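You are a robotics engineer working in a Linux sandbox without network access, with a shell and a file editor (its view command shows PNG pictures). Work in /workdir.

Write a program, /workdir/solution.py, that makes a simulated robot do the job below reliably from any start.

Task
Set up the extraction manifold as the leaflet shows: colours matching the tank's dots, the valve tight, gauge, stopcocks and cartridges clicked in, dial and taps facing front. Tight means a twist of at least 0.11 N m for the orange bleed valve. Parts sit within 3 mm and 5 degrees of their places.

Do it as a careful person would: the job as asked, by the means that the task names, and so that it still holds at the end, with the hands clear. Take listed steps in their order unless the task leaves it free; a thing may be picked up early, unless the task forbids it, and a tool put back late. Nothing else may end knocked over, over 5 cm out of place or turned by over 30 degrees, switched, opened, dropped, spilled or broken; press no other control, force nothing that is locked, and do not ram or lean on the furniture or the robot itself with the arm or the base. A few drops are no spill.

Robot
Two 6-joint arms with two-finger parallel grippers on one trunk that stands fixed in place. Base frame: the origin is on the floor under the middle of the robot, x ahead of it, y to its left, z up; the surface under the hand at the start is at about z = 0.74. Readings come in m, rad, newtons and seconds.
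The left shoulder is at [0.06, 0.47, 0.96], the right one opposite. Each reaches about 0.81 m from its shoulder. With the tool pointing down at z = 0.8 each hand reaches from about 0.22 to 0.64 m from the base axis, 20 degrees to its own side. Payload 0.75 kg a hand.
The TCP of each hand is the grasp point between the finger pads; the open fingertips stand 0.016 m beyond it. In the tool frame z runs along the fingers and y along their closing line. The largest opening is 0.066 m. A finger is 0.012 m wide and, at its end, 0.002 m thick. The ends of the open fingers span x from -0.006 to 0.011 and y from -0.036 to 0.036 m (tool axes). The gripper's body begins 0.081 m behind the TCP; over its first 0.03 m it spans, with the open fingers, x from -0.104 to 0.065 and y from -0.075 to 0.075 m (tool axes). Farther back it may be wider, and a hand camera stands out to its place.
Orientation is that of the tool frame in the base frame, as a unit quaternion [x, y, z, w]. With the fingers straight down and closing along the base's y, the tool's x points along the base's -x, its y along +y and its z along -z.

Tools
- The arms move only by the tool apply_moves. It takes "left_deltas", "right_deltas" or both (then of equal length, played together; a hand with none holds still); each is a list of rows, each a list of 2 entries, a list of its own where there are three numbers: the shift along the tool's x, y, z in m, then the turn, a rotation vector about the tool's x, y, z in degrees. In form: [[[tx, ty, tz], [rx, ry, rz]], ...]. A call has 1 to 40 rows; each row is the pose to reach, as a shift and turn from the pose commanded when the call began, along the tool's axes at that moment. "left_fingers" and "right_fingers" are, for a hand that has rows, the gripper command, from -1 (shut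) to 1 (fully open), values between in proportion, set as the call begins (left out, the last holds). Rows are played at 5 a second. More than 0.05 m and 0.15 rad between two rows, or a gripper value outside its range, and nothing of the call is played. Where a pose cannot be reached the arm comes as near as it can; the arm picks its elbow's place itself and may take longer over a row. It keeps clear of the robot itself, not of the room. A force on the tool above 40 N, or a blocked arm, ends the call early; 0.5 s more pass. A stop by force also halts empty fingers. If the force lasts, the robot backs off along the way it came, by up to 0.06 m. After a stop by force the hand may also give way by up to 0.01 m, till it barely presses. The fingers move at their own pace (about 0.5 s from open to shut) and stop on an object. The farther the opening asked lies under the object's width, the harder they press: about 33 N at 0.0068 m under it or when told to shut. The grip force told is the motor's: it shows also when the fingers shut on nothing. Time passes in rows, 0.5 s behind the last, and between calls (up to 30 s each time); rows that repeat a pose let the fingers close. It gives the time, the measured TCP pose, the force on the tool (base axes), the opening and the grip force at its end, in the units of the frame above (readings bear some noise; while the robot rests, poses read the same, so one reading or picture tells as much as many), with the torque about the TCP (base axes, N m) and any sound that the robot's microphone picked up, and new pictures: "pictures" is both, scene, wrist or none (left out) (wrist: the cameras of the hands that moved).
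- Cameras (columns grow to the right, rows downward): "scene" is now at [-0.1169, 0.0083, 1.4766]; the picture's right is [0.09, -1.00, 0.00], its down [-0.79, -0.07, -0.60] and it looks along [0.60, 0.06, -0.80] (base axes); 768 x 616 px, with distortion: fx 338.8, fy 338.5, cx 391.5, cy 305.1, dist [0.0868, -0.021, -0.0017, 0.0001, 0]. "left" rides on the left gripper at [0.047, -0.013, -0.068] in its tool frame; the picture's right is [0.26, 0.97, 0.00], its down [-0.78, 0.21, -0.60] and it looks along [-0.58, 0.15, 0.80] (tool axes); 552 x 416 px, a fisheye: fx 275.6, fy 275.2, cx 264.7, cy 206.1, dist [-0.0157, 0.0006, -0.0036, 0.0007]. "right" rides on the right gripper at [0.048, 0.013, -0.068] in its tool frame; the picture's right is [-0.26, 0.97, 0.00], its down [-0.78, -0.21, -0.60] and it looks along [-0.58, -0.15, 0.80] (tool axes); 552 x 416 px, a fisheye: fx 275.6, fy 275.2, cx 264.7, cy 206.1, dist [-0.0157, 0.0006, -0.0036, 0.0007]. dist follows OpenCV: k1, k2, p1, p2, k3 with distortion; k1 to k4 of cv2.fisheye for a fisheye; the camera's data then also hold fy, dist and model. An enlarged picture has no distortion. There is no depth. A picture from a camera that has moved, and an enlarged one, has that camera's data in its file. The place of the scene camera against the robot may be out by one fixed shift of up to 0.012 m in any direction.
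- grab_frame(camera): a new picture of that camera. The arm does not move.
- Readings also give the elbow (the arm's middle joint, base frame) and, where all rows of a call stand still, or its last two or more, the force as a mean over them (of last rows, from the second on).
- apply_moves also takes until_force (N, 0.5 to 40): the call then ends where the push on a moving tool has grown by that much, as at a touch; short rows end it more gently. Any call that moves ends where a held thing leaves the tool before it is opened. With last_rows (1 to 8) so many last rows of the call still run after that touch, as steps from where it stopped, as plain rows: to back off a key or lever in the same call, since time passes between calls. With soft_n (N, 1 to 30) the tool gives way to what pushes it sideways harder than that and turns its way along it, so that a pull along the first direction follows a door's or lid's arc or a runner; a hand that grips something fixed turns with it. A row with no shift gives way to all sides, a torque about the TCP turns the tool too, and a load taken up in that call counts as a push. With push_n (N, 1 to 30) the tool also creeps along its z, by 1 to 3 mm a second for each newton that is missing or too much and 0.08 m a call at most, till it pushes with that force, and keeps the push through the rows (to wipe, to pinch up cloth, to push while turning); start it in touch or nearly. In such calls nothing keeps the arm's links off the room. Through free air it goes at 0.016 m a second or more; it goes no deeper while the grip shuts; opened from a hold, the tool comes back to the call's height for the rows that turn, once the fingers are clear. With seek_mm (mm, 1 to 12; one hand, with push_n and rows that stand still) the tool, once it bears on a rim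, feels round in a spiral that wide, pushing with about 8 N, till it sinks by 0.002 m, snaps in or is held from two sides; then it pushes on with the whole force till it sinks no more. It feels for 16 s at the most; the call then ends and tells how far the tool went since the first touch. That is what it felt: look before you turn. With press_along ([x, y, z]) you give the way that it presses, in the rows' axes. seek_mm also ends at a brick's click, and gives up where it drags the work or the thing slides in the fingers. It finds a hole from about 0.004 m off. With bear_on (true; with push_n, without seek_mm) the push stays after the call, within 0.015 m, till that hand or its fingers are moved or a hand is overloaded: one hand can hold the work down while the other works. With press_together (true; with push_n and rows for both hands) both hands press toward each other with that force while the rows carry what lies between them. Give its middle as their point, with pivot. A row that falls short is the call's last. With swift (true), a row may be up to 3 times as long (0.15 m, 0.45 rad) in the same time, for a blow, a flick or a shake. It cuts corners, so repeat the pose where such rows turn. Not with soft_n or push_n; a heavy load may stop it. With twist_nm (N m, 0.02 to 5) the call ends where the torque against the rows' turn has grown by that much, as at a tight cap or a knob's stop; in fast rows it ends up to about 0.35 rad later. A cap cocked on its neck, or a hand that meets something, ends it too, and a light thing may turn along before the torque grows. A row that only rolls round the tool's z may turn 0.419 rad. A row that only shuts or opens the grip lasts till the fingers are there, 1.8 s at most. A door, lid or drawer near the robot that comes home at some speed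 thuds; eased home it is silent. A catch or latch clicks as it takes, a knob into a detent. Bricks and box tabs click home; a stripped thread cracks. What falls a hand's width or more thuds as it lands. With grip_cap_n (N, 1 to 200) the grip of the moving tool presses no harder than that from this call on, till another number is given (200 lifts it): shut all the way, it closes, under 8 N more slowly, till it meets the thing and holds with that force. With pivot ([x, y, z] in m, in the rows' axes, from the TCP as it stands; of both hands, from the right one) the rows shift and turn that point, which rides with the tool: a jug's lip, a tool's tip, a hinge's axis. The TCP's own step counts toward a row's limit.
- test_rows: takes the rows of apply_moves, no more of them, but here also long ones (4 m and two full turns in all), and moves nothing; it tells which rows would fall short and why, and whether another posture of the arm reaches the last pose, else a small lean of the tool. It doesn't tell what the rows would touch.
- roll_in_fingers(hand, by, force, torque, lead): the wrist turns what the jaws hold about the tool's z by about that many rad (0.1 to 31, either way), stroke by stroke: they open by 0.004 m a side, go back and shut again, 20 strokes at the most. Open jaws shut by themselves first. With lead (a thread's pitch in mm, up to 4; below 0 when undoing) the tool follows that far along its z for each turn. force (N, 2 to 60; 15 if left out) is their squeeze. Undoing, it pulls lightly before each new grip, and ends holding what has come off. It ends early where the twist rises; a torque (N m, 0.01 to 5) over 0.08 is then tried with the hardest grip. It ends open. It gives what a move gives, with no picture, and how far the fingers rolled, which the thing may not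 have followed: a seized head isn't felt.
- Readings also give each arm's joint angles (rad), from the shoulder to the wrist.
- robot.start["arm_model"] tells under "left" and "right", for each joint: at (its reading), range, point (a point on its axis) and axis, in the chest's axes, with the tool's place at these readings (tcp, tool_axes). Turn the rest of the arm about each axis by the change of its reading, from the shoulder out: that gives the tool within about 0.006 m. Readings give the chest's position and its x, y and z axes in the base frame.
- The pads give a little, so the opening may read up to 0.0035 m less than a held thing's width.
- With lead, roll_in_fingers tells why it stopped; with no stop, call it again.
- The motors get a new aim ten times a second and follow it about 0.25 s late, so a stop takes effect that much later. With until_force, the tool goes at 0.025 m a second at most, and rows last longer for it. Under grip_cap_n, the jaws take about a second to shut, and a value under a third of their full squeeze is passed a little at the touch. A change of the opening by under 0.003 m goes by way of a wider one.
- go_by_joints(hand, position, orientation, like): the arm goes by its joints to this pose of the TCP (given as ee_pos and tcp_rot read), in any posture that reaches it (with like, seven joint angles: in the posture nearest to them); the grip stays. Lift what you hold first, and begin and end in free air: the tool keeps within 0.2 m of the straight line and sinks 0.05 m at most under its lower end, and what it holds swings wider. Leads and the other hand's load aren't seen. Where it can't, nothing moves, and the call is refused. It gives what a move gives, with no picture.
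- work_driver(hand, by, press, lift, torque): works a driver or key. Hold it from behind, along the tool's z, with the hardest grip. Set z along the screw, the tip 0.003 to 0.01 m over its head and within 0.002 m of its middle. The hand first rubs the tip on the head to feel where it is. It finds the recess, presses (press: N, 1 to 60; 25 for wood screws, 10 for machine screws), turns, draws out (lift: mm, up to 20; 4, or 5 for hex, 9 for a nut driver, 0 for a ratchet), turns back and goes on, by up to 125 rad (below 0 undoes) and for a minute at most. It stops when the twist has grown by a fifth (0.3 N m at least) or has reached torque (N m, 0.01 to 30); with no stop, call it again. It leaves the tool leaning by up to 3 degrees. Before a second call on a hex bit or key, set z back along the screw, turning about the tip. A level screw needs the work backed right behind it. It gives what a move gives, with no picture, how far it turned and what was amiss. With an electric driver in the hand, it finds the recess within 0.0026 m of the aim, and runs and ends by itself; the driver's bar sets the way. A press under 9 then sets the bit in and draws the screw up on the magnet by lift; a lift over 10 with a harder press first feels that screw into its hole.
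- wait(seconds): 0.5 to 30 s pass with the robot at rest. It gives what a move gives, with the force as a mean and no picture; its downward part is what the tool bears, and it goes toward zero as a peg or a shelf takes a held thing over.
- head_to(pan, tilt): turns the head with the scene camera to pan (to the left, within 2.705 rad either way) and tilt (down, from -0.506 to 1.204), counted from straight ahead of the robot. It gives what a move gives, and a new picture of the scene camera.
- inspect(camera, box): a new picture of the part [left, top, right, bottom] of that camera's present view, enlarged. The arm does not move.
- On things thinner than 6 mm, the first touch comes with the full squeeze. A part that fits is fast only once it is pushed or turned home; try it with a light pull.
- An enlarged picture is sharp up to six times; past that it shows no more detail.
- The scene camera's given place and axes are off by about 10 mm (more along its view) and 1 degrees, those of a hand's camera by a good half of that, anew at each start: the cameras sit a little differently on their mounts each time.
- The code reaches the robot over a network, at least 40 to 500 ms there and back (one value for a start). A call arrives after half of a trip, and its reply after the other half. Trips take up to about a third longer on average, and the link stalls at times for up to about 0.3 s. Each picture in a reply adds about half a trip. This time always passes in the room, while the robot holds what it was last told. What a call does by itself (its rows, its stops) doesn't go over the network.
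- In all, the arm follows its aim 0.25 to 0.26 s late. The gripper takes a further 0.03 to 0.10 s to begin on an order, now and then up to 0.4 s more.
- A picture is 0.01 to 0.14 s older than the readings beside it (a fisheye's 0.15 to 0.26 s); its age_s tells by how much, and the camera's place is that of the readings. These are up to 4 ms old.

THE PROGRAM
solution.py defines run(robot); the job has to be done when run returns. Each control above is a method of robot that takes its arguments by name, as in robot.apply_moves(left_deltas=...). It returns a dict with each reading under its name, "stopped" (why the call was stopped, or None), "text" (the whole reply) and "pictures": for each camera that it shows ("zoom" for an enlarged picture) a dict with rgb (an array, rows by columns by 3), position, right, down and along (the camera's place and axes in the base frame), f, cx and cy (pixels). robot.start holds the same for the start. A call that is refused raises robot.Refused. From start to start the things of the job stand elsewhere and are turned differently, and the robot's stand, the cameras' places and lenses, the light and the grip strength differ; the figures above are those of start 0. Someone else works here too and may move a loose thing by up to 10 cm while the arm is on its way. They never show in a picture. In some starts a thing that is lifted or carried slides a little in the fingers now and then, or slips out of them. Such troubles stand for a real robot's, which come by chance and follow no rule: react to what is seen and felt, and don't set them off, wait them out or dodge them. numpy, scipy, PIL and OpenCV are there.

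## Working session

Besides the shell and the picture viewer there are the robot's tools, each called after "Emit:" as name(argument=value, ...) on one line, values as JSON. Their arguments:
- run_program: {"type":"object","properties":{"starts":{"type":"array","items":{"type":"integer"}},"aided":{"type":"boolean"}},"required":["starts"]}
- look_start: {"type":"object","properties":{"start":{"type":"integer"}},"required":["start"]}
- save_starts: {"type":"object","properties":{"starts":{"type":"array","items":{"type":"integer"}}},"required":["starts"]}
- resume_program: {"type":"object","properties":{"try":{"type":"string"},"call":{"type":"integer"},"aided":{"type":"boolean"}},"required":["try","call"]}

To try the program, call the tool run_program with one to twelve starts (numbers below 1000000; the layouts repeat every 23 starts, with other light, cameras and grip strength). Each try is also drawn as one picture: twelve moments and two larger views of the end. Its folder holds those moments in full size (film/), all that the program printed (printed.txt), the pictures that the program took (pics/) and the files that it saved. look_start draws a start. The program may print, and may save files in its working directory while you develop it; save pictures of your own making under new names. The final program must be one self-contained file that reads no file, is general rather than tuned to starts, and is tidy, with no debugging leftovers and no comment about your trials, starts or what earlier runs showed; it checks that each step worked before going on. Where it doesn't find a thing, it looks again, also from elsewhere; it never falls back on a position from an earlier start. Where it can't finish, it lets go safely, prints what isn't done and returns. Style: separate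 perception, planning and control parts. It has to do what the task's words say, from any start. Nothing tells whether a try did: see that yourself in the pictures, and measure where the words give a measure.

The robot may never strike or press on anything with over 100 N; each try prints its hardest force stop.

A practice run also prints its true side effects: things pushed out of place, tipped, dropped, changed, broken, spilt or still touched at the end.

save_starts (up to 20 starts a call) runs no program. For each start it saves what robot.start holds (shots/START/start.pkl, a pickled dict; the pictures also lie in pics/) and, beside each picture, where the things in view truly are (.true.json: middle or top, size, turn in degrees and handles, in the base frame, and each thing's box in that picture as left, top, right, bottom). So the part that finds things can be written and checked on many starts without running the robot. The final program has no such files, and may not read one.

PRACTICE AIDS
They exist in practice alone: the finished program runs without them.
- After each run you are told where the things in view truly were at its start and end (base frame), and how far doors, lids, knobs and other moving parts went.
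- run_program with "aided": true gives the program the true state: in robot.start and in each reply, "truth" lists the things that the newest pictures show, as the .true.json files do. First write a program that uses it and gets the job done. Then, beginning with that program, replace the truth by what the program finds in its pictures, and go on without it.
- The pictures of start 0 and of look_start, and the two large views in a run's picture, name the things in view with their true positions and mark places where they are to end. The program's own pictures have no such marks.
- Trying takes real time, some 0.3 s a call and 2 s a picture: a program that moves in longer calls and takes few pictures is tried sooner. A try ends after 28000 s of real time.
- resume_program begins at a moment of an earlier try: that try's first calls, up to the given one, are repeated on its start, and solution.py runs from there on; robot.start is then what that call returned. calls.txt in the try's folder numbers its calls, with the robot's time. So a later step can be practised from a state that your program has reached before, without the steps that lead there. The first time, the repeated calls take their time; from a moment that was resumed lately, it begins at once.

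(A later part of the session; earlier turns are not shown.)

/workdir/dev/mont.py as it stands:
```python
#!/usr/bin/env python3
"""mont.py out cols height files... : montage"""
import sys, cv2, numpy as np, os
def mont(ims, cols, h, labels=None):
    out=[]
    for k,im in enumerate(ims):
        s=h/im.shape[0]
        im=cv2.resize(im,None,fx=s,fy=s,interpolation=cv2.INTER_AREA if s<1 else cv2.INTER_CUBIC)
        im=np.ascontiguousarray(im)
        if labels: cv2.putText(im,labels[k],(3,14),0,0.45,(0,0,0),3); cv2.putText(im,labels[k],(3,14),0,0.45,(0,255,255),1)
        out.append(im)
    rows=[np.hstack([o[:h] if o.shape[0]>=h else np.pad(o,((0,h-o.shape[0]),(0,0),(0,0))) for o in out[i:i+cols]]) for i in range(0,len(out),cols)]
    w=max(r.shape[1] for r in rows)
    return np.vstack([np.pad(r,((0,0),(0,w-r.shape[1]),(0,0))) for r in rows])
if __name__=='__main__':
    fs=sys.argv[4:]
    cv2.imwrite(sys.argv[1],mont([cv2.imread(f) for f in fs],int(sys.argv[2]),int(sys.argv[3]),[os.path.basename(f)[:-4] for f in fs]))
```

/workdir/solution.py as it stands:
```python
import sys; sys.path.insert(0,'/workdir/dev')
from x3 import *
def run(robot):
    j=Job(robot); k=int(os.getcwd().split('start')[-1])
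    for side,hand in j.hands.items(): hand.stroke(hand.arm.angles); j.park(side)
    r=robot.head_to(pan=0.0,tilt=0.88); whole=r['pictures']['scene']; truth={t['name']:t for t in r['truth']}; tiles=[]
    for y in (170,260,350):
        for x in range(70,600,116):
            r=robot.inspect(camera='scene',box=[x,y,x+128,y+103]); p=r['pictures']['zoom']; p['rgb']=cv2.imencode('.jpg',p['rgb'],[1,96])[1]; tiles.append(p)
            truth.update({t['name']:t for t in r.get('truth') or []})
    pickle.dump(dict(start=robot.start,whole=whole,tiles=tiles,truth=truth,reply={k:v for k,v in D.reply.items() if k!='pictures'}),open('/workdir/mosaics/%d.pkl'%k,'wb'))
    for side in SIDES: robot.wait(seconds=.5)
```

```bash
cd /workdir; dev/lg 020_start1 | head -150; ls dev/old; ls runs/026_start6 | head -30
```

```text
== /workdir/runs/020_start1
 study v0 s tray 0.90/247 valve 0.92/25 gauge 0.67/69 sur 4.8 moved [-0.7 0.3 -0. 0. 0.1 0.3] 0.8s
 study v1 s tank 0.80/428 sur 1.0 moved [-1.4 1. -0. 0. -0. 0.2] 0.3s
 study v2 s rack 1.00/150 sur 1.4 moved [1. -0.9 -0. -0.1 -0.1 0.4] err [-0.9 0.8 -0. ] tilt 0/0 0.2s
 study v3 s lid 0.78/235 sur 1.9 moved [-2.4 1.4 -2.6 -0.8 8. -0.4] err [0.7 1.7 -2.8] tilt 7/8 0.3s
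 fingers v4 left w 15.7 1.00/12 1.00/29 sur 1.2 [-2.7 0.8 -4.4 0.3 0.1 -0.2]
 fingers v5 left w 66.1 0.94/18 1.00/18 sur 0.5 [-0. 0.2 -0.8 0. -0. -0.1]
 study v6 l tank 0.95/243 f 0.81 sur 1.5 moved [-0. 0. -0. -0. -0. 0.] 0.4s
 study v7 l tank 0.84/249 f 0.81 sur 1.6 moved [-0.1 0. 0. 0. -0. 0. ] 0.3s
 study v8 l rack 0.99/124 lid 0.74/89 f 0.69 sur 1.6 moved [0.2 0.1 0.1 0. -0. -0. ] err [-0.9 0.8 0. ] tilt 0/0 0.2s
 fingers v9 right w 15.4 1.00/34 1.00/22 sur 2.2 [-4.3 -5.3 6.3 0.1 -0.1 0.2]
 fingers v10 right w 65.6 0.87/15 1.00/15 sur 0.6 [-0. -0. -0.2 -0. 0. 0. ]
 study v11 r tank 0.62/263 f 0.73 sur 1.9 moved [-0. -0. 0. 0. 0. 0.] 0.3s
 study v12 r tank 0.62/274 f 0.59 sur 1.8 moved [0. -0. 0. -0. -0. -0.] 0.3s
 study v13 r tray 0.71/112 f 0.57 sur 2.3 moved [-0.1 0.1 0.1 0. 0. -0. ] 0.1s
DUMP prep.pkl call 31
PLAN call 31 t 49 gauge right final h 44 lean 10 pick 10@90 put 10@90 gap 7.0 0.1s
 study v14 r gauge 0.89/99 tray 0.00/0 f 0.97 sur 3.1 moved [0.3 -0.2 -0.4 0. -0.1 0.3] err [0.2 -0.1 -0.4] tilt 0/0 0.3s
 study v15 r+s gauge 0.82/100,0.66/58 tank 0.68/125,0.76/235 f 0.95 sur 2.7 moved [0.2 0.2 -0.1 -0.3 0.6 0.4] err [0.1 0.8 -0.7] tilt 0/1 0.7s
 study v17 r+s gauge 0.76/101,0.46/56 tank 0.70/89,0.77/233 f 0.97 sur 2.0 moved [0.2 -0.1 0. -0.2 -0.2 -0.2] err [0.5 0.3 -1.1] tilt 1/0 0.4s
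 hover [0.2 0.4 13.6 0.1 -0. 0.1] inhand [-0.5 0.2 1.2 -0.6 0.5 0.3] w 19.2 calls 11
 call 49  ['went: [0.0003, -0.0003, -0.0103]', 'heard: snap', 'sank; ']
 study v19 r+s gauge 0.85/92,0.62/66 tank 0.51/55,0.77/222 f 1.00 sur 3.1 moved [-0.5 -0.4 1. 0.3 1.1 -0.4] err [0.1 0.3 -0.7] tilt 0/1 0.6s
DUMP gauge.pkl call 53
PLAN call 53 t 80 rack left to [0.338 0.08 0.74 ] h 76 lean -0 pick 0@-47 put 0@-30 gap 7.0 0.6s
 study v21 l rack 0.97/112 f 1.00 sur 1.1 moved [-0. 0. -0. 0. -0. -0.] err [-0.7 0.9 0.2] tilt 0/0 0.1s
 study v22 l rack 0.96/79 f 1.00 sur 0.4 moved [0.1 0. -0.2 0. -0.1 -0. ] err [0.5 2.1 -0.4] tilt 0/0 0.2s
 hover [0.2 -0.4 2.3 -0. -0.1 -0.1] inhand [-0.3 0.1 0.6 0. -0. 0.1] w 15.2 calls 8
 lower -0.8 calls 3 off [0.7 -0.7 -0.8]
 study v23 l+s rack 0.99/110,1.00/184 f 0.93 sur 1.9 moved [1.7 0.1 0.9 -0.3 -0.2 -0.2] err [-1.1 0.4 -0. ] tilt 0/0 0.5s
PLAN call 75 t 113 rack right final h 76 lean 20 pick 20@60 put 20@45 gap 7.0 0.0s
 study v25 r rack 0.96/112 f 0.79 sur 1.4 moved [0.1 0. -0. 0. -0. 0. ] err [-1.1 0.4 -0. ] tilt 0/0 0.2s
 study v26 r+s rack 0.84/106,0.88/161 tank 0.51/67,0.87/276 f 0.71 sur 2.1 moved [0.5 -1.2 -0.1 -0. -0.2 0.1] err [0.5 0.7 -0.8] tilt 0/0 0.6s
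 study v28 r+s rack 0.84/105,0.88/161 tank 0.52/69,0.88/279 f 0.68 sur 2.5 moved [-0. -0. -0. -0. -0. -0.] err [-0.3 0.6 -1. ] tilt 0/0 0.5s
 hover [0.1 -0.2 100.2 0. 0.2 0.1] inhand [-0.1 -0.5 0.9 0. -0.4 -0. ] w 15.3 calls 9
 lower 1.6 calls 10 off [-0.1 0.4 1.6]
 study v30 r+s rack 0.84/97,0.88/121 tank 0.47/215,0.86/360 f 0.56 sur 3.2 moved [-0.7 0.3 -2.3 0.4 -0.2 -0.1] err [-0.2 -0. -0.9] tilt 0/0 0.4s
DUMP rack.pkl call 106
PLAN call 106 t 154 red tube right final h 68 lean 30 pick 29@-30 put 30@75 gap 7.0 0.7s
 study v32 r red tube 0.92/99 tray 0.64/101 f 0.50 sur 4.5 moved [-1.8 0.9 1.7 -0.4 -0.1 -0. ] err [0.5 -0.4 2.1] tilt 0/1 0.3s
 study v33 r+s red tube 0.90/103,0.62/16 rack 0.98/53,0.88/112 f 0.74 sur 2.6 moved [-0. 0.9 0.3 -0.5 0.9 -0. ] err [0.1 0.7 4.2] tilt 2/2 0.5s
 study v35 r+s red tube 0.91/104,0.81/16 rack 0.98/53,0.86/110 f 0.74 sur 2.9 moved [-0. 0.1 0. 0.1 -0. 0. ] err [-0.6 0.7 3.7] tilt 1/0 0.3s
 hover [-0. -0.2 40.6 -0.1 0.1 -0.1] inhand [-2.9 0. -0. -0.7 1.3 0.1] w 14.8 calls 12
 lower 4.0 calls 4 off [-0.4 -0.1 4. ]
 study v37 r+s red tube 0.95/110,0.86/36 rack 1.00/72,0.86/99 f 0.82 sur 2.8 moved [-0.1 0. 0.7 0.4 0.1 -0.1] err [-0.1 0.1 3.3] tilt 0/0 0.7s
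DUMP tube1.pkl call 132
PLAN call 132 t 192 yellow tube right final h 68 lean 30 pick 29@-15 put 30@-0 gap 7.0 0.6s
 study v39 r yellow tube 0.84/96 tray 0.55/106 f 0.50 sur 4.0 moved [-1.6 0.7 1.6 -0.2 -0. 0. ] err [0.8 -0.4 1.9] tilt 0/1 0.2s
 study v40 r+s yellow tube 0.86/94,0.24/38 rack 0.76/112,0.85/124 f 0.61 sur 2.3 moved [0.4 -0.5 -0.1 -1.8 0.3 0. ] err [0.6 0.5 5.2] tilt 2/2 0.6s
 study v42 r+s yellow tube 0.88/95,0.33/33 rack 0.82/123,0.87/124 f 0.68 sur 2.4 moved [-0. 0.1 0. 0. -0. 0. ] err [0.7 -0.1 4.7] tilt 0/0 0.4s
 hover [-0.1 -0.2 40.5 0. 0.1 0.1] inhand [-2.6 -1.8 -2.1 -2. 0.6 -0.3] w 14.7 calls 12
 lower 2.9 calls 4 off [1.2 -0.5 2.9]
 study v44 r+s yellow tube 0.88/100,0.33/36 rack 0.52/77,0.84/107 f 0.25 sur 3.0 moved [-0.5 0.8 1.5 0.3 0.4 0. ] err [0. -0.2 3.1] tilt 0/0 0.6s
DUMP tube2.pkl call 158
PLAN call 158 t 228 green tube right final h 68 lean 20 pick 19@-15 put 20@30 gap 7.0 0.1s
 study v46 r green tube 0.95/93 tray 0.81/77 f 0.44 sur 4.3 moved [-1.5 1.2 1.5 -0.2 -0.2 -0. ] err [0.6 -0.4 1.9] tilt 0/1 0.3s
 study v47 r+s green tube 0.80/96,0.92/26 rack 0.96/104,0.87/120 f 0.67 sur 2.4 moved [-0.8 -0.1 -1. 0.7 1. 0. ] err [0.1 -0.2 2.9] tilt 1/1 0.7s
 study v49 r+s green tube 0.81/99,1.00/21 rack 0.83/144,0.87/119 f 0.65 sur 3.6 moved [-0. 0. 0. 0. 0. 0.] err [0.5 -0.5 3.4] tilt 0/0 0.5s
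 hover [-0.2 -0.1 41.4 -0. 0.2 -0. ] inhand [-3.1 1.5 -1.5 0.9 1.3 -0.1] w 14.7 calls 12
 lower 4.4 calls 4 off [-0.4 -0.1 4.4]
 study v51 r+s green tube 0.76/118,0.91/34 rack 0.82/100,0.88/116 f 0.69 sur 1.9 moved [0.5 -0.3 0.5 -0.1 0.3 0. ] err [0.5 0.3 3.3] tilt 0/0 0.6s
DUMP tube3.pkl call 184
PLAN call 184 t 264 blue tube right final h 68 lean 10 pick 9@-0 put 10@90 gap 7.0 0.9s
 study v53 r blue tube 1.00/99 tray 0.88/73 f 0.50 sur 4.6 moved [-1.7 0.9 1.6 -0.2 -0.2 -0. ] err [0.7 -0.3 2. ] tilt 0/1 0.2s
 study v54 r+s blue tube 0.79/100,0.96/25 rack 0.95/111,0.92/93 f 0.89 sur 3.2 moved [0.6 -0. -1.4 0.7 0.2 -0. ] err [1.2 -0.5 3.2] tilt 0/1 0.6s
 study v56 r+s blue tube 0.84/89,0.92/25 rack 0.94/104,0.94/93 f 0.89 sur 2.7 moved [-0. -0.1 0.1 -0.1 -0.1 0. ] err [1.1 -0.5 1.8] tilt 0/0 0.5s
 hover [0.2 0.2 40.7 0.1 -0.2 -0. ] inhand [1.8 0.8 0.9 0.7 0.1 0. ] w 14.6 calls 12
 lower 3.4 calls 4 off [0.4 -0.1 3.4]
 study v58 r+s blue tube 0.69/96,0.81/36 rack 0.96/76,0.90/88 f 0.86 sur 2.3 moved [0.8 -0.5 1.2 -0.2 -0.1 -0. ] err [1. -0.3 1.9] tilt 1/1 0.7s
DUMP tube4.pkl call 210
PLAN call 210 t 299 lid left final h 36 lean 50 pick 45@-46 put 50@-45 gap 7.0 0.0s
 study v60 l lid 0.80/147 f 0.71 sur 2.1 moved [-0.8 -0.4 0.7 -0.1 -0. -0.1] err [0.2 1.1 -1.8] tilt 7/8 0.2s
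 study v61 l+s lid 0.55/122,0.69/116 tank 0.56/52,0.46/228 f 1.00 sur 2.1 moved [0.6 0.2 1. -0. 0.4 0.3] err [0.7 0.1 -1.9] tilt 0/1 0.9s
 study v63 l+s lid 0.54/122,0.70/116 tank 0.82/39,0.86/98 f 1.00 sur 2.4 moved [-0.1 0. -0.1 0.1 0.1 0. ] err [0.8 -0.3 -1.8] tilt 0/1 0.6s
 hover [0.4 -0.2 9.4 0. 0.1 0. ] inhand [-0.3 0.4 1. 0.2 0.4 -0. ] w 21.7 calls 15
 lower 0.4 calls 3 off [0.3 -0.6 0.4]
 study v65 l+s lid 0.73/147,0.67/168 tank 0.88/32,0.84/101 f 0.89 sur 1.9 moved [0.1 0. -1.2 0. 0.7 -0.2] err [1.4 -0.6 -1.7] tilt 0/1 0.9s
DUMP lid.pkl call 239
PLAN call 239 t 341 red stopcock right final h 25 lean 30 pick 30@58 put 30@45 gap 7.0 0.0s
 study v67 r red stopcock 0.78/93 tray 0.40/10 f 0.50 sur 4.8 moved [0.9 -0.7 -1.3 0.9 0.1 0.9] err [1. -0.8 -1.3] tilt 0/0 0.3s
 study v68 r+s red stopcock 0.55/85,0.77/13 lid 0.78/143,0.83/212 f 0.38 sur 4.3 moved [3.2 0.5 -1.3 3.1 -4.6 -3.3] err [1.6 -0.5 -0.5] tilt 1/5 0.6s
 study v70 r+s red stopcock 0.56/95,0.52/23 lid 0.78/129,0.82/209 f 0.62 sur 2.8 moved [0.3 0.2 -0.4 -0.4 0.2 0.2] err [2.7 -0.1 0.1] tilt 5/1 0.5s
 hover [0.2 0. 9.7 0.1 -0.2 -0. ] inhand [2. 1.4 -1.4 2.7 -4.4 -3.2] w 11.0 calls 15
 call 262  ['went: [0.001, 0.0011, -0.0006]', 'heard: snap', 'sank; ']
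 study v72 r+s red stopcock 0.67/83,1.00/33 lid 0.77/116,0.45/215 f 0.00 sur 3.8 moved [-0.7 -1.2 -0.1 -1.2 1.1 1.5] err [1.9 -0.7 -2.8] tilt 0/1 0.6s
DUMP stopcock1.pkl call 266
PLAN call 266 t 381 yellow stopcock right final h 25 lean 20 pick 21@-85 put 19@45 gap 7.0 0.0s
 study v74 r yellow stopcock 0.83/95 tray 0.97/34 f 0.50 sur 4.7 moved [0.2 1.4 -1.4 -0.7 -0.1 0.3] err [0.7 -0.9 -1.4] tilt 0/0 0.3s
 study v75 r+s yellow stopcock 0.69/85,0.71/21 lid 0.76/172,0.41/253 f 0.86 sur 3.5 moved [3. 0.3 -1.6 1.2 -4.7 5.6] err [2. -0.1 -1.4] tilt 2/4 0.6s
 study v77 r+s yellow stopcock 0.67/102,0.64/25 lid 0.74/145,0.42/250 f 0.87 sur 2.7 moved [-0.1 0. 0. 0.2 0.1 0.2] err [2. -0.5 -3. ] tilt 2/1 0.5s
 hover [0. -0.1 9.3 -0.1 0.2 0.1] inhand [1.9 0.5 0.1 1.4 -4.7 6.1] w 11.3 calls 9
 call 283  ['went: [0.0003, 0.0007, -0.0008]', 'heard: snap', 'sank; ']
 study v79 r+s yellow stopcock 0.69/89,0.82/33 lid 0.79/110,0.36/253 f 0.00 sur 3.7 moved [-1.3 -0.8 -1.1 -2. 1.2 0.6] err [2. -0.4 -3.3] tilt 0/1 0.7s
DUMP stopcock2.pkl call 287
PLAN call 287 t 416 green stopcock right final h 25 lean 10 pick 10@30 put 9@30 gap 7.0 0.0s
 study v81 r green stopcock 0.88/73 tray 0.79/19 f 0.50 sur 2.0 moved [0.4 0.1 -0.3 0.7 -0.4 0.3] err [-0.3 0.1 -0.4] tilt 0/1 0.2s
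 study v82 r+s green stopcock 0.49/91,0.36/25 lid 0.82/133,0.38/240 f 0.80 sur 3.6 moved [2.2 0.8 -2.9 -1.2 2.4 3.2] err [1. -0.9 -2.4] tilt 5/4 0.6s
 study v84 r+s green stopcock 0.54/94,0.33/27 lid 0.77/122,0.37/231 f 0.76 sur 2.2 moved [-0.1 -0. 0. -0. 0.1 -0. ] err [0.9 -0.4 -2.9] tilt 2/1 0.4s
 hover [-0.1 0.2 9. -0. -0.1 0. ] inhand [-0.9 -0.7 -3.7 -1.6 2.9 3.1] w 10.7 calls 11
 call 306  ['went: [0.0007, 0.0009, -0.0014]', 'heard: snap', 'sank; ']
 study v86 r+s green stopcock 0.62/89,0.48/33 lid 0.91/81,0.41/235 f 0.00 sur 2.8 moved [-0.9 -0.6 0.5 -0.6 1.9 0.6] err [1.4 -0.9 -3.5] tilt 0/3 0.7s
DUMP stopcock3.pkl call 310
PLAN call 310 t 450 blue stopcock right final h 25 lean 20 pick 20@-237 put 19@-0 gap 7.0 0.0s
 study v88 r blue stopcock 0.44/89 tray 0.88/25 f 0.50 sur 2.8 moved [-0.3 -0.1 -0.9 0.4 -1.4 -0.3] err [0.8 -1. -0.9] tilt 0/1 0.2s
 study v89 r+s blue stopcock 0.35/109,0.04/27 lid 0.57/166,0.33/186 f 0.90 sur 3.2 moved [0.4 -0. -1.5 0.4 2.4 -0.9] err [0.8 -1.9 -1.7] tilt 1/3 0.6s
Traceback (most recent call last):
x3.Mishap: it is not seen in the fingers
P.json
a_geom_old.py
ba.py
cal1.py
cal2.py
cal3.pkl
cal3.py
cal4.py
d_fit_old.py
dill_like.py
explore.py
fing1.py
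fing2.py
fric.py
fric2.py
fric3.py
fric4.py
fric5.py
fric6.py
fric7.py
models.py
s0_cal.pkl
s0_g_done.pkl
s0_gauge.pkl
src_before_find
x2.py
calls.txt
film
film.png
log.txt
pics
printed.txt
solution.py
```

View /workdir/start0/pics/000_scene.png

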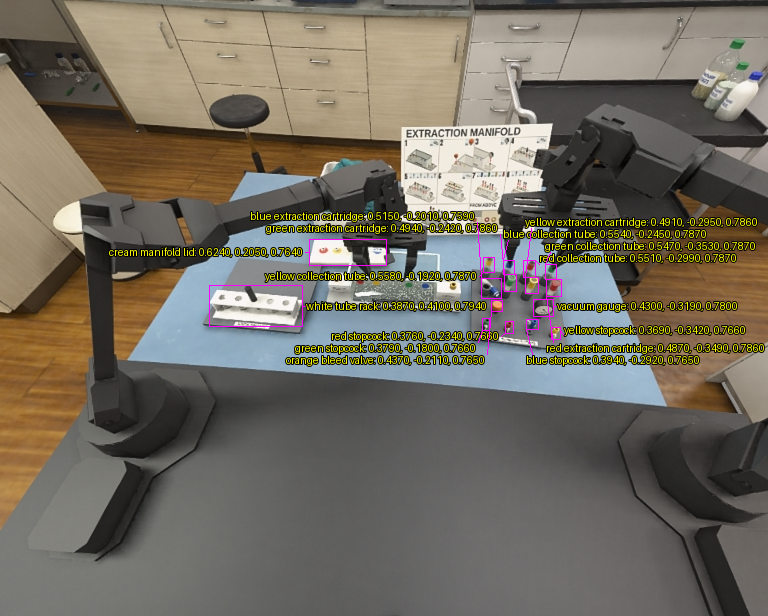

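```bash
cd /workdir; cat runs/026_start6/solution.py; dev/lg 026_start6 | head -60; cat runs/026_start6/printed.txt | tail -20; cat runs/020_start1/solution.py
```

```text
import sys; sys.path.insert(0,'/workdir/dev')
from x3 import *
def run(robot):
    j=load(robot,'/workdir/runs/021_start6/valve.pkl'); P=j.world.parts; h=j.hands['left']; a=h.arm; v=P['valve',None]; w=j.world
    def tq(): return np.array(D.reply['left_wrist_torque'])@a.chain.forward(a.angles)[:3,2]
    def tr():
        j.link.call('grab_frame',camera='scene'); return [(t['centre'],t['yaw'],t['tilt']) for t in D.truth if 'valve' in t['name']]
    try:
        z=j.lower(h,lambda z:shifted(j.target,EZ*z)); w.belief.attach(v,None)
        h.grip(36*MM); h.follow(h.line(shifted(a.tool.world,EZ*.04)))
        side,arc=j.planner.swing(v,34*MM); log(side,len(arc),angle_between(arc[0][:3,2],-EZ)/DEG)
        o=w.seat(v)[:3,3]+EZ*z
        j.travel(side,shifted(pose(o)@arc[0],EZ*.03)); h.arrive(pose(o)@arc[0],EZ*.03)
        for k,cap in enumerate([12]*15+[8,8,16,16,20,20,26,26,200,200]):
            off0=(a.tool.world-pose(o)@arc[0])[:3,3]/MM
            if cap: h.grip(0,grip_cap_n=cap)
            t0=tq()
            h.follow(h.angles_for(pose(o)@arc[1::2]),rest=3); r=D.reply; t1=tq(); off=(a.tool.world-pose(o)@arc[1::2][-1])[:3,3]/MM
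            ts=[]
            if k>12:
                for _ in range(2): j.link.call('wait',seconds=.5); ts.append(tq())
            h.grip(34*MM); t2=tq(); off2=(a.tool.world-pose(o)@arc[1::2][-1])[:3,3]/MM
            log(k,cap,r['left_grasp_force'],'tq %.3f %.3f %.3f'%(t0,t1,t2),np.round(ts,2),'lag %.3f'%(h.command[5]-a.angles[5]),off0.round(1),off.round(1),off2.round(1),tr())
            if k<14: o=o-EZ*0.28*MM
            h.follow(h.angles_for(pose(o)@arc[-3:1:-2])); h.stroke(h.angles_for(pose(o)@arc[0]))
    except Exception: log(traceback.format_exc())
== /workdir/runs/026_start6
 lower 1.8 calls 3 off [0.1 -0.8 1.8]
left 23 19.999999999999993
0 12 12.1 tq -0.144 0.021 -0.040 [] lag -0.003 [0.6 0.6 0.7] [-2.6 -0.2 -1.8] [-1.3 -0.4 -2. ] [([0.483, 0.218, 0.8], 104.0, 0)]
1 12 11.8 tq 0.101 -0.059 -0.016 [] lag -0.002 [-0.7 0.3 -1.5] [-4.4 -0.5 -2.7] [-4.9 -0.2 -2.6] [([0.482, 0.218, 0.8], 0.0, 0)]
2 12 12.5 tq -0.061 -0.108 0.022 [] lag -0.009 [0.2 -0. -0.5] [-5.7 -1.8 -1. ] [-6.5 -1.6 -0.7] [([0.482, 0.218, 0.799], -106.0, 0)]
3 12 12.2 tq 0.075 -0.090 0.018 [] lag -0.006 [-0.5 -0.3 0.1] [-5.5 -1.4 -0.6] [-6. -1.1 -0.4] [([0.482, 0.218, 0.799], 149.0, 0)]
4 12 12.5 tq -0.055 -0.031 0.005 [] lag -0.003 [0.4 0.1 -0.2] [-5.5 -1.9 -1. ] [-6.1 -1.3 -0.5] [([0.482, 0.218, 0.799], 47.0, 0)]
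5 12 10.1 tq -0.020 -0.060 0.005 [] lag 0.000 [0.2 0.4 -0.2] [-5. -1.3 -0.4] [-2.2 -0.9 -1.1] [([0.482, 0.218, 0.798], -58.0, 0)]
6 12 12.1 tq -0.025 -0.082 -0.015 [] lag -0.004 [-0.2 -0.3 0.5] [-4.8 -1.1 -0.7] [-2.2 -1.6 -1.9] [([0.482, 0.218, 0.798], -163.0, 0)]
7 12 12.1 tq -0.038 -0.063 -0.020 [] lag -0.003 [0.4 -0. -0.1] [-5.6 -1.9 -0.9] [-6. -1.6 -0.4] [([0.482, 0.218, 0.798], 92.0, 0)]
8 12 12.1 tq 0.098 -0.108 0.003 [] lag -0.002 [-0.5 0.6 0.2] [-4.8 -1.4 -0.5] [-2.7 -1.6 -2.2] [([0.482, 0.218, 0.797], -14.0, 0)]
9 12 12.0 tq -0.006 -0.076 0.022 [] lag -0.005 [0.2 0.3 0.2] [-5.2 -1.9 -0.6] [-5.7 -1.6 -0.3] [([0.482, 0.218, 0.797], -119.0, 0)]
10 12 12.1 tq 0.051 -0.027 -0.025 [] lag -0.007 [-0.2 -0.5 -0.8] [-4.8 -1.3 -1.5] [-4.7 -0.9 -1.7] [([0.482, 0.218, 0.797], 136.0, 0)]
11 12 11.8 tq -0.058 -0.053 0.042 [] lag -0.003 [0.3 0.6 -0.8] [-4.6 -1.2 -1.3] [-5.1 -0.9 -1.1] [([0.482, 0.218, 0.797], 30.0, 0)]
12 12 11.8 tq 0.057 -0.057 0.005 [] lag -0.002 [-0.6 -0.4 -0.9] [-4.5 -1. -1.5] [-4.9 -0.8 -1.3] [([0.482, 0.218, 0.796], -76.0, 0)]
13 12 11.7 tq 0.073 -0.204 -0.008 [-0.18 -0.16] lag 0.001 [0. 1. -1.] [-3. 0.2 -2. ] [-1.8 -0.2 -2.4] [([0.482, 0.218, 0.796], -150.0, 0)]
14 12 12.2 tq -0.032 -0.200 -0.019 [-0.23 -0.19] lag -0.003 [-0.3 -0.1 0.6] [-4.3 -1.2 -1. ] [-1.4 -1. -1.5] [([0.483, 0.218, 0.796], -150.0, 0)]
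15 8 7.1 tq 0.003 -0.073 0.021 [-0.11 -0.12] lag -0.003 [0.1 -0. -0.5] [-4.3 -1.4 -1.9] [-2.5 -1.7 -2.4] [([0.483, 0.218, 0.796], -150.0, 0)]
16 8 7.4 tq 0.049 -0.143 -0.025 [-0.16 -0.13] lag -0.001 [-0.1 -0.1 -0.5] [-3.5 -0.9 -2.5] [-0.2 -1.2 -3.2] [([0.483, 0.218, 0.796], -150.0, 0)]
17 16 14.5 tq -0.019 -0.237 -0.054 [-0.22 -0.23] lag -0.007 [0.2 0.9 0.3] [-4.4 -1.6 -1.1] [-3.8 -0.9 -1.4] [([0.483, 0.219, 0.796], -150.0, 0)]
18 16 13.6 tq 0.081 -0.251 -0.022 [-0.26 -0.24] lag -0.004 [-0.2 -0.2 -0.7] [-4.4 -1.3 -1.2] [-1.9 -1.3 -1.3] [([0.483, 0.219, 0.796], -150.0, 0)]
19 20 19.3 tq -0.076 -0.311 -0.027 [-0.3 -0.32] lag -0.005 [0. 0.5 -0.3] [-4.2 -0.7 -1.1] [-2.2 -0.2 -0.7] [([0.483, 0.219, 0.796], -150.0, 0)]
20 20 19.3 tq -0.015 -0.306 -0.058 [-0.26 -0.24] lag -0.003 [0.4 0.1 0.3] [-4.5 -1.1 -0.5] [-1.5 -0.9 -1.5] [([0.483, 0.219, 0.796], -150.0, 0)]
21 26 24.8 tq -0.025 -0.315 -0.025 [-0.24 -0.23] lag -0.008 [0.1 -0.4 0.7] [-4.6 -3.5 -0.4] [-1.7 -2.9 -1.3] [([0.486, 0.219, 0.796], -150.0, 0)]
22 26 25.1 tq -0.003 -0.350 -0.046 [-0.39 -0.34] lag -0.001 [-0.3 -0.1 -0.6] [-0.2 1. -0.7] [-0.8 0.8 -0.6] [([0.486, 0.219, 0.796], -150.0, 0)]
23 200 25.1 tq -0.032 -0.278 -0.030 [-0.26 -0.27] lag -0.007 [0.4 -0.2 0.1] [-0.3 0.8 -0.4] [-0.6 0.8 -1.3] [([0.485, 0.219, 0.796], -150.0, 0)]
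24 200 25.1 tq -0.066 -0.296 -0.023 [-0.31 -0.33] lag -0.001 [-0.5 -0. -0. ] [-0.4 0.9 -0.7] [-1. 0.5 -2.1] [([0.485, 0.219, 0.796], -150.0, 0)]
import sys; sys.path.insert(0,'/workdir/dev')
from x3 import *
Job.survey=truth_survey
class Stop(Exception): pass
def screw(j,part,hand,tool_at):
    j.target=tool_at(0); dump(j,'valve.pkl'); raise Stop
Job.screw=screw
def run(robot):
    j=D.job=Job(robot); P=j.world.parts
    try:
        j.prepare(); dump(j,'prep.pkl')
        keys=[('gauge',None),('rack',None)]+[('tube',c) for c in COLOURS]+[('lid',None)]+[('stopcock',c) for c in COLOURS]+[('cartridge',c) for c in COLOURS]
        if 'start6' in os.getcwd(): keys=[('valve',None)]
        for key in keys:
            for k in range(3):
                if not P[key].seated: j.move(P[key])
            dump(j,'%s%s.pkl'%(key[0],key[1] or ''))
    except Exception: log(traceback.format_exc())
```

```bash
cd /workdir; ls runs/020_start1 | grep -v view | tr '\n' ' '; python dev/mont.py /tmp/m.jpg 4 330 runs/020_start1/v0{67,68,69,72,81,82,88,89}_*.jpg
```

```text
calls.txt film film.png gauge.pkl lid.pkl log.txt pics prep.pkl printed.txt rack.pkl solution.py stopcock1.pkl stopcock2.pkl stopcock3.pkl tube1.pkl tube2.pkl tube3.pkl tube4.pkl v000_tray.jpg v001_tank.jpg v002_rack.jpg v003_lid.jpg v004_fingers.jpg v005_fingers.jpg v006_tank.jpg v007_tank.jpg v008_rack.jpg v009_fingers.jpg v010_fingers.jpg v011_tank.jpg v012_tank.jpg v013_tray.jpg v014_gauge.jpg v015_gauge.jpg v016_gauge.jpg v017_gauge.jpg v018_gauge.jpg v019_gauge.jpg v020_gauge.jpg v021_rack.jpg v022_rack.jpg v023_rack.jpg v024_rack.jpg v025_rack.jpg v026_rack.jpg v027_rack.jpg v028_rack.jpg v029_rack.jpg v030_rack.jpg v031_rack.jpg v032_red_tube.jpg v033_red_tube.jpg v034_red_tube.jpg v035_red_tube.jpg v036_red_tube.jpg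 v037_red_tube.jpg v038_red_tube.jpg v039_yellow_tube.jpg v040_yellow_tube.jpg v041_yellow_tube.jpg v042_yellow_tube.jpg v043_yellow_tube.jpg v044_yellow_tube.jpg v045_yellow_tube.jpg v046_green_tube.jpg v047_green_tube.jpg v048_green_tube.jpg v049_green_tube.jpg v050_green_tube.jpg v051_green_tube.jpg v052_green_tube.jpg v053_blue_tube.jpg v054_blue_tube.jpg v055_blue_tube.jpg v056_blue_tube.jpg v057_blue_tube.jpg v058_blue_tube.jpg v059_blue_tube.jpg v060_lid.jpg v061_lid.jpg v062_lid.jpg v063_lid.jpg v064_lid.jpg v065_lid.jpg v066_lid.jpg v067_red_stopcock.jpg v068_red_stopcock.jpg v069_red_stopcock.jpg v070_red_stopcock.jpg v071_red_stopcock.jpg v072_red_stopcock.jpg v073_red_stopcock.jpg v074_yellow_stopcock.jpg v075_yellow_stopcock.jpg v076_yellow_stopcock.jpg v077_yellow_stopcock.jpg v078_yellow_stopcock.jpg v079_yellow_stopcock.jpg v080_yellow_stopcock.jpg v081_green_stopcock.jpg v082_green_stopcock.jpg v083_green_stopcock.jpg v084_green_stopcock.jpg v085_green_stopcock.jpg v086_green_stopcock.jpg v087_green_stopcock.jpg v088_blue_stopcock.jpg v089_blue_stopcock.jpg v090_blue_stopcock.jpg 
```

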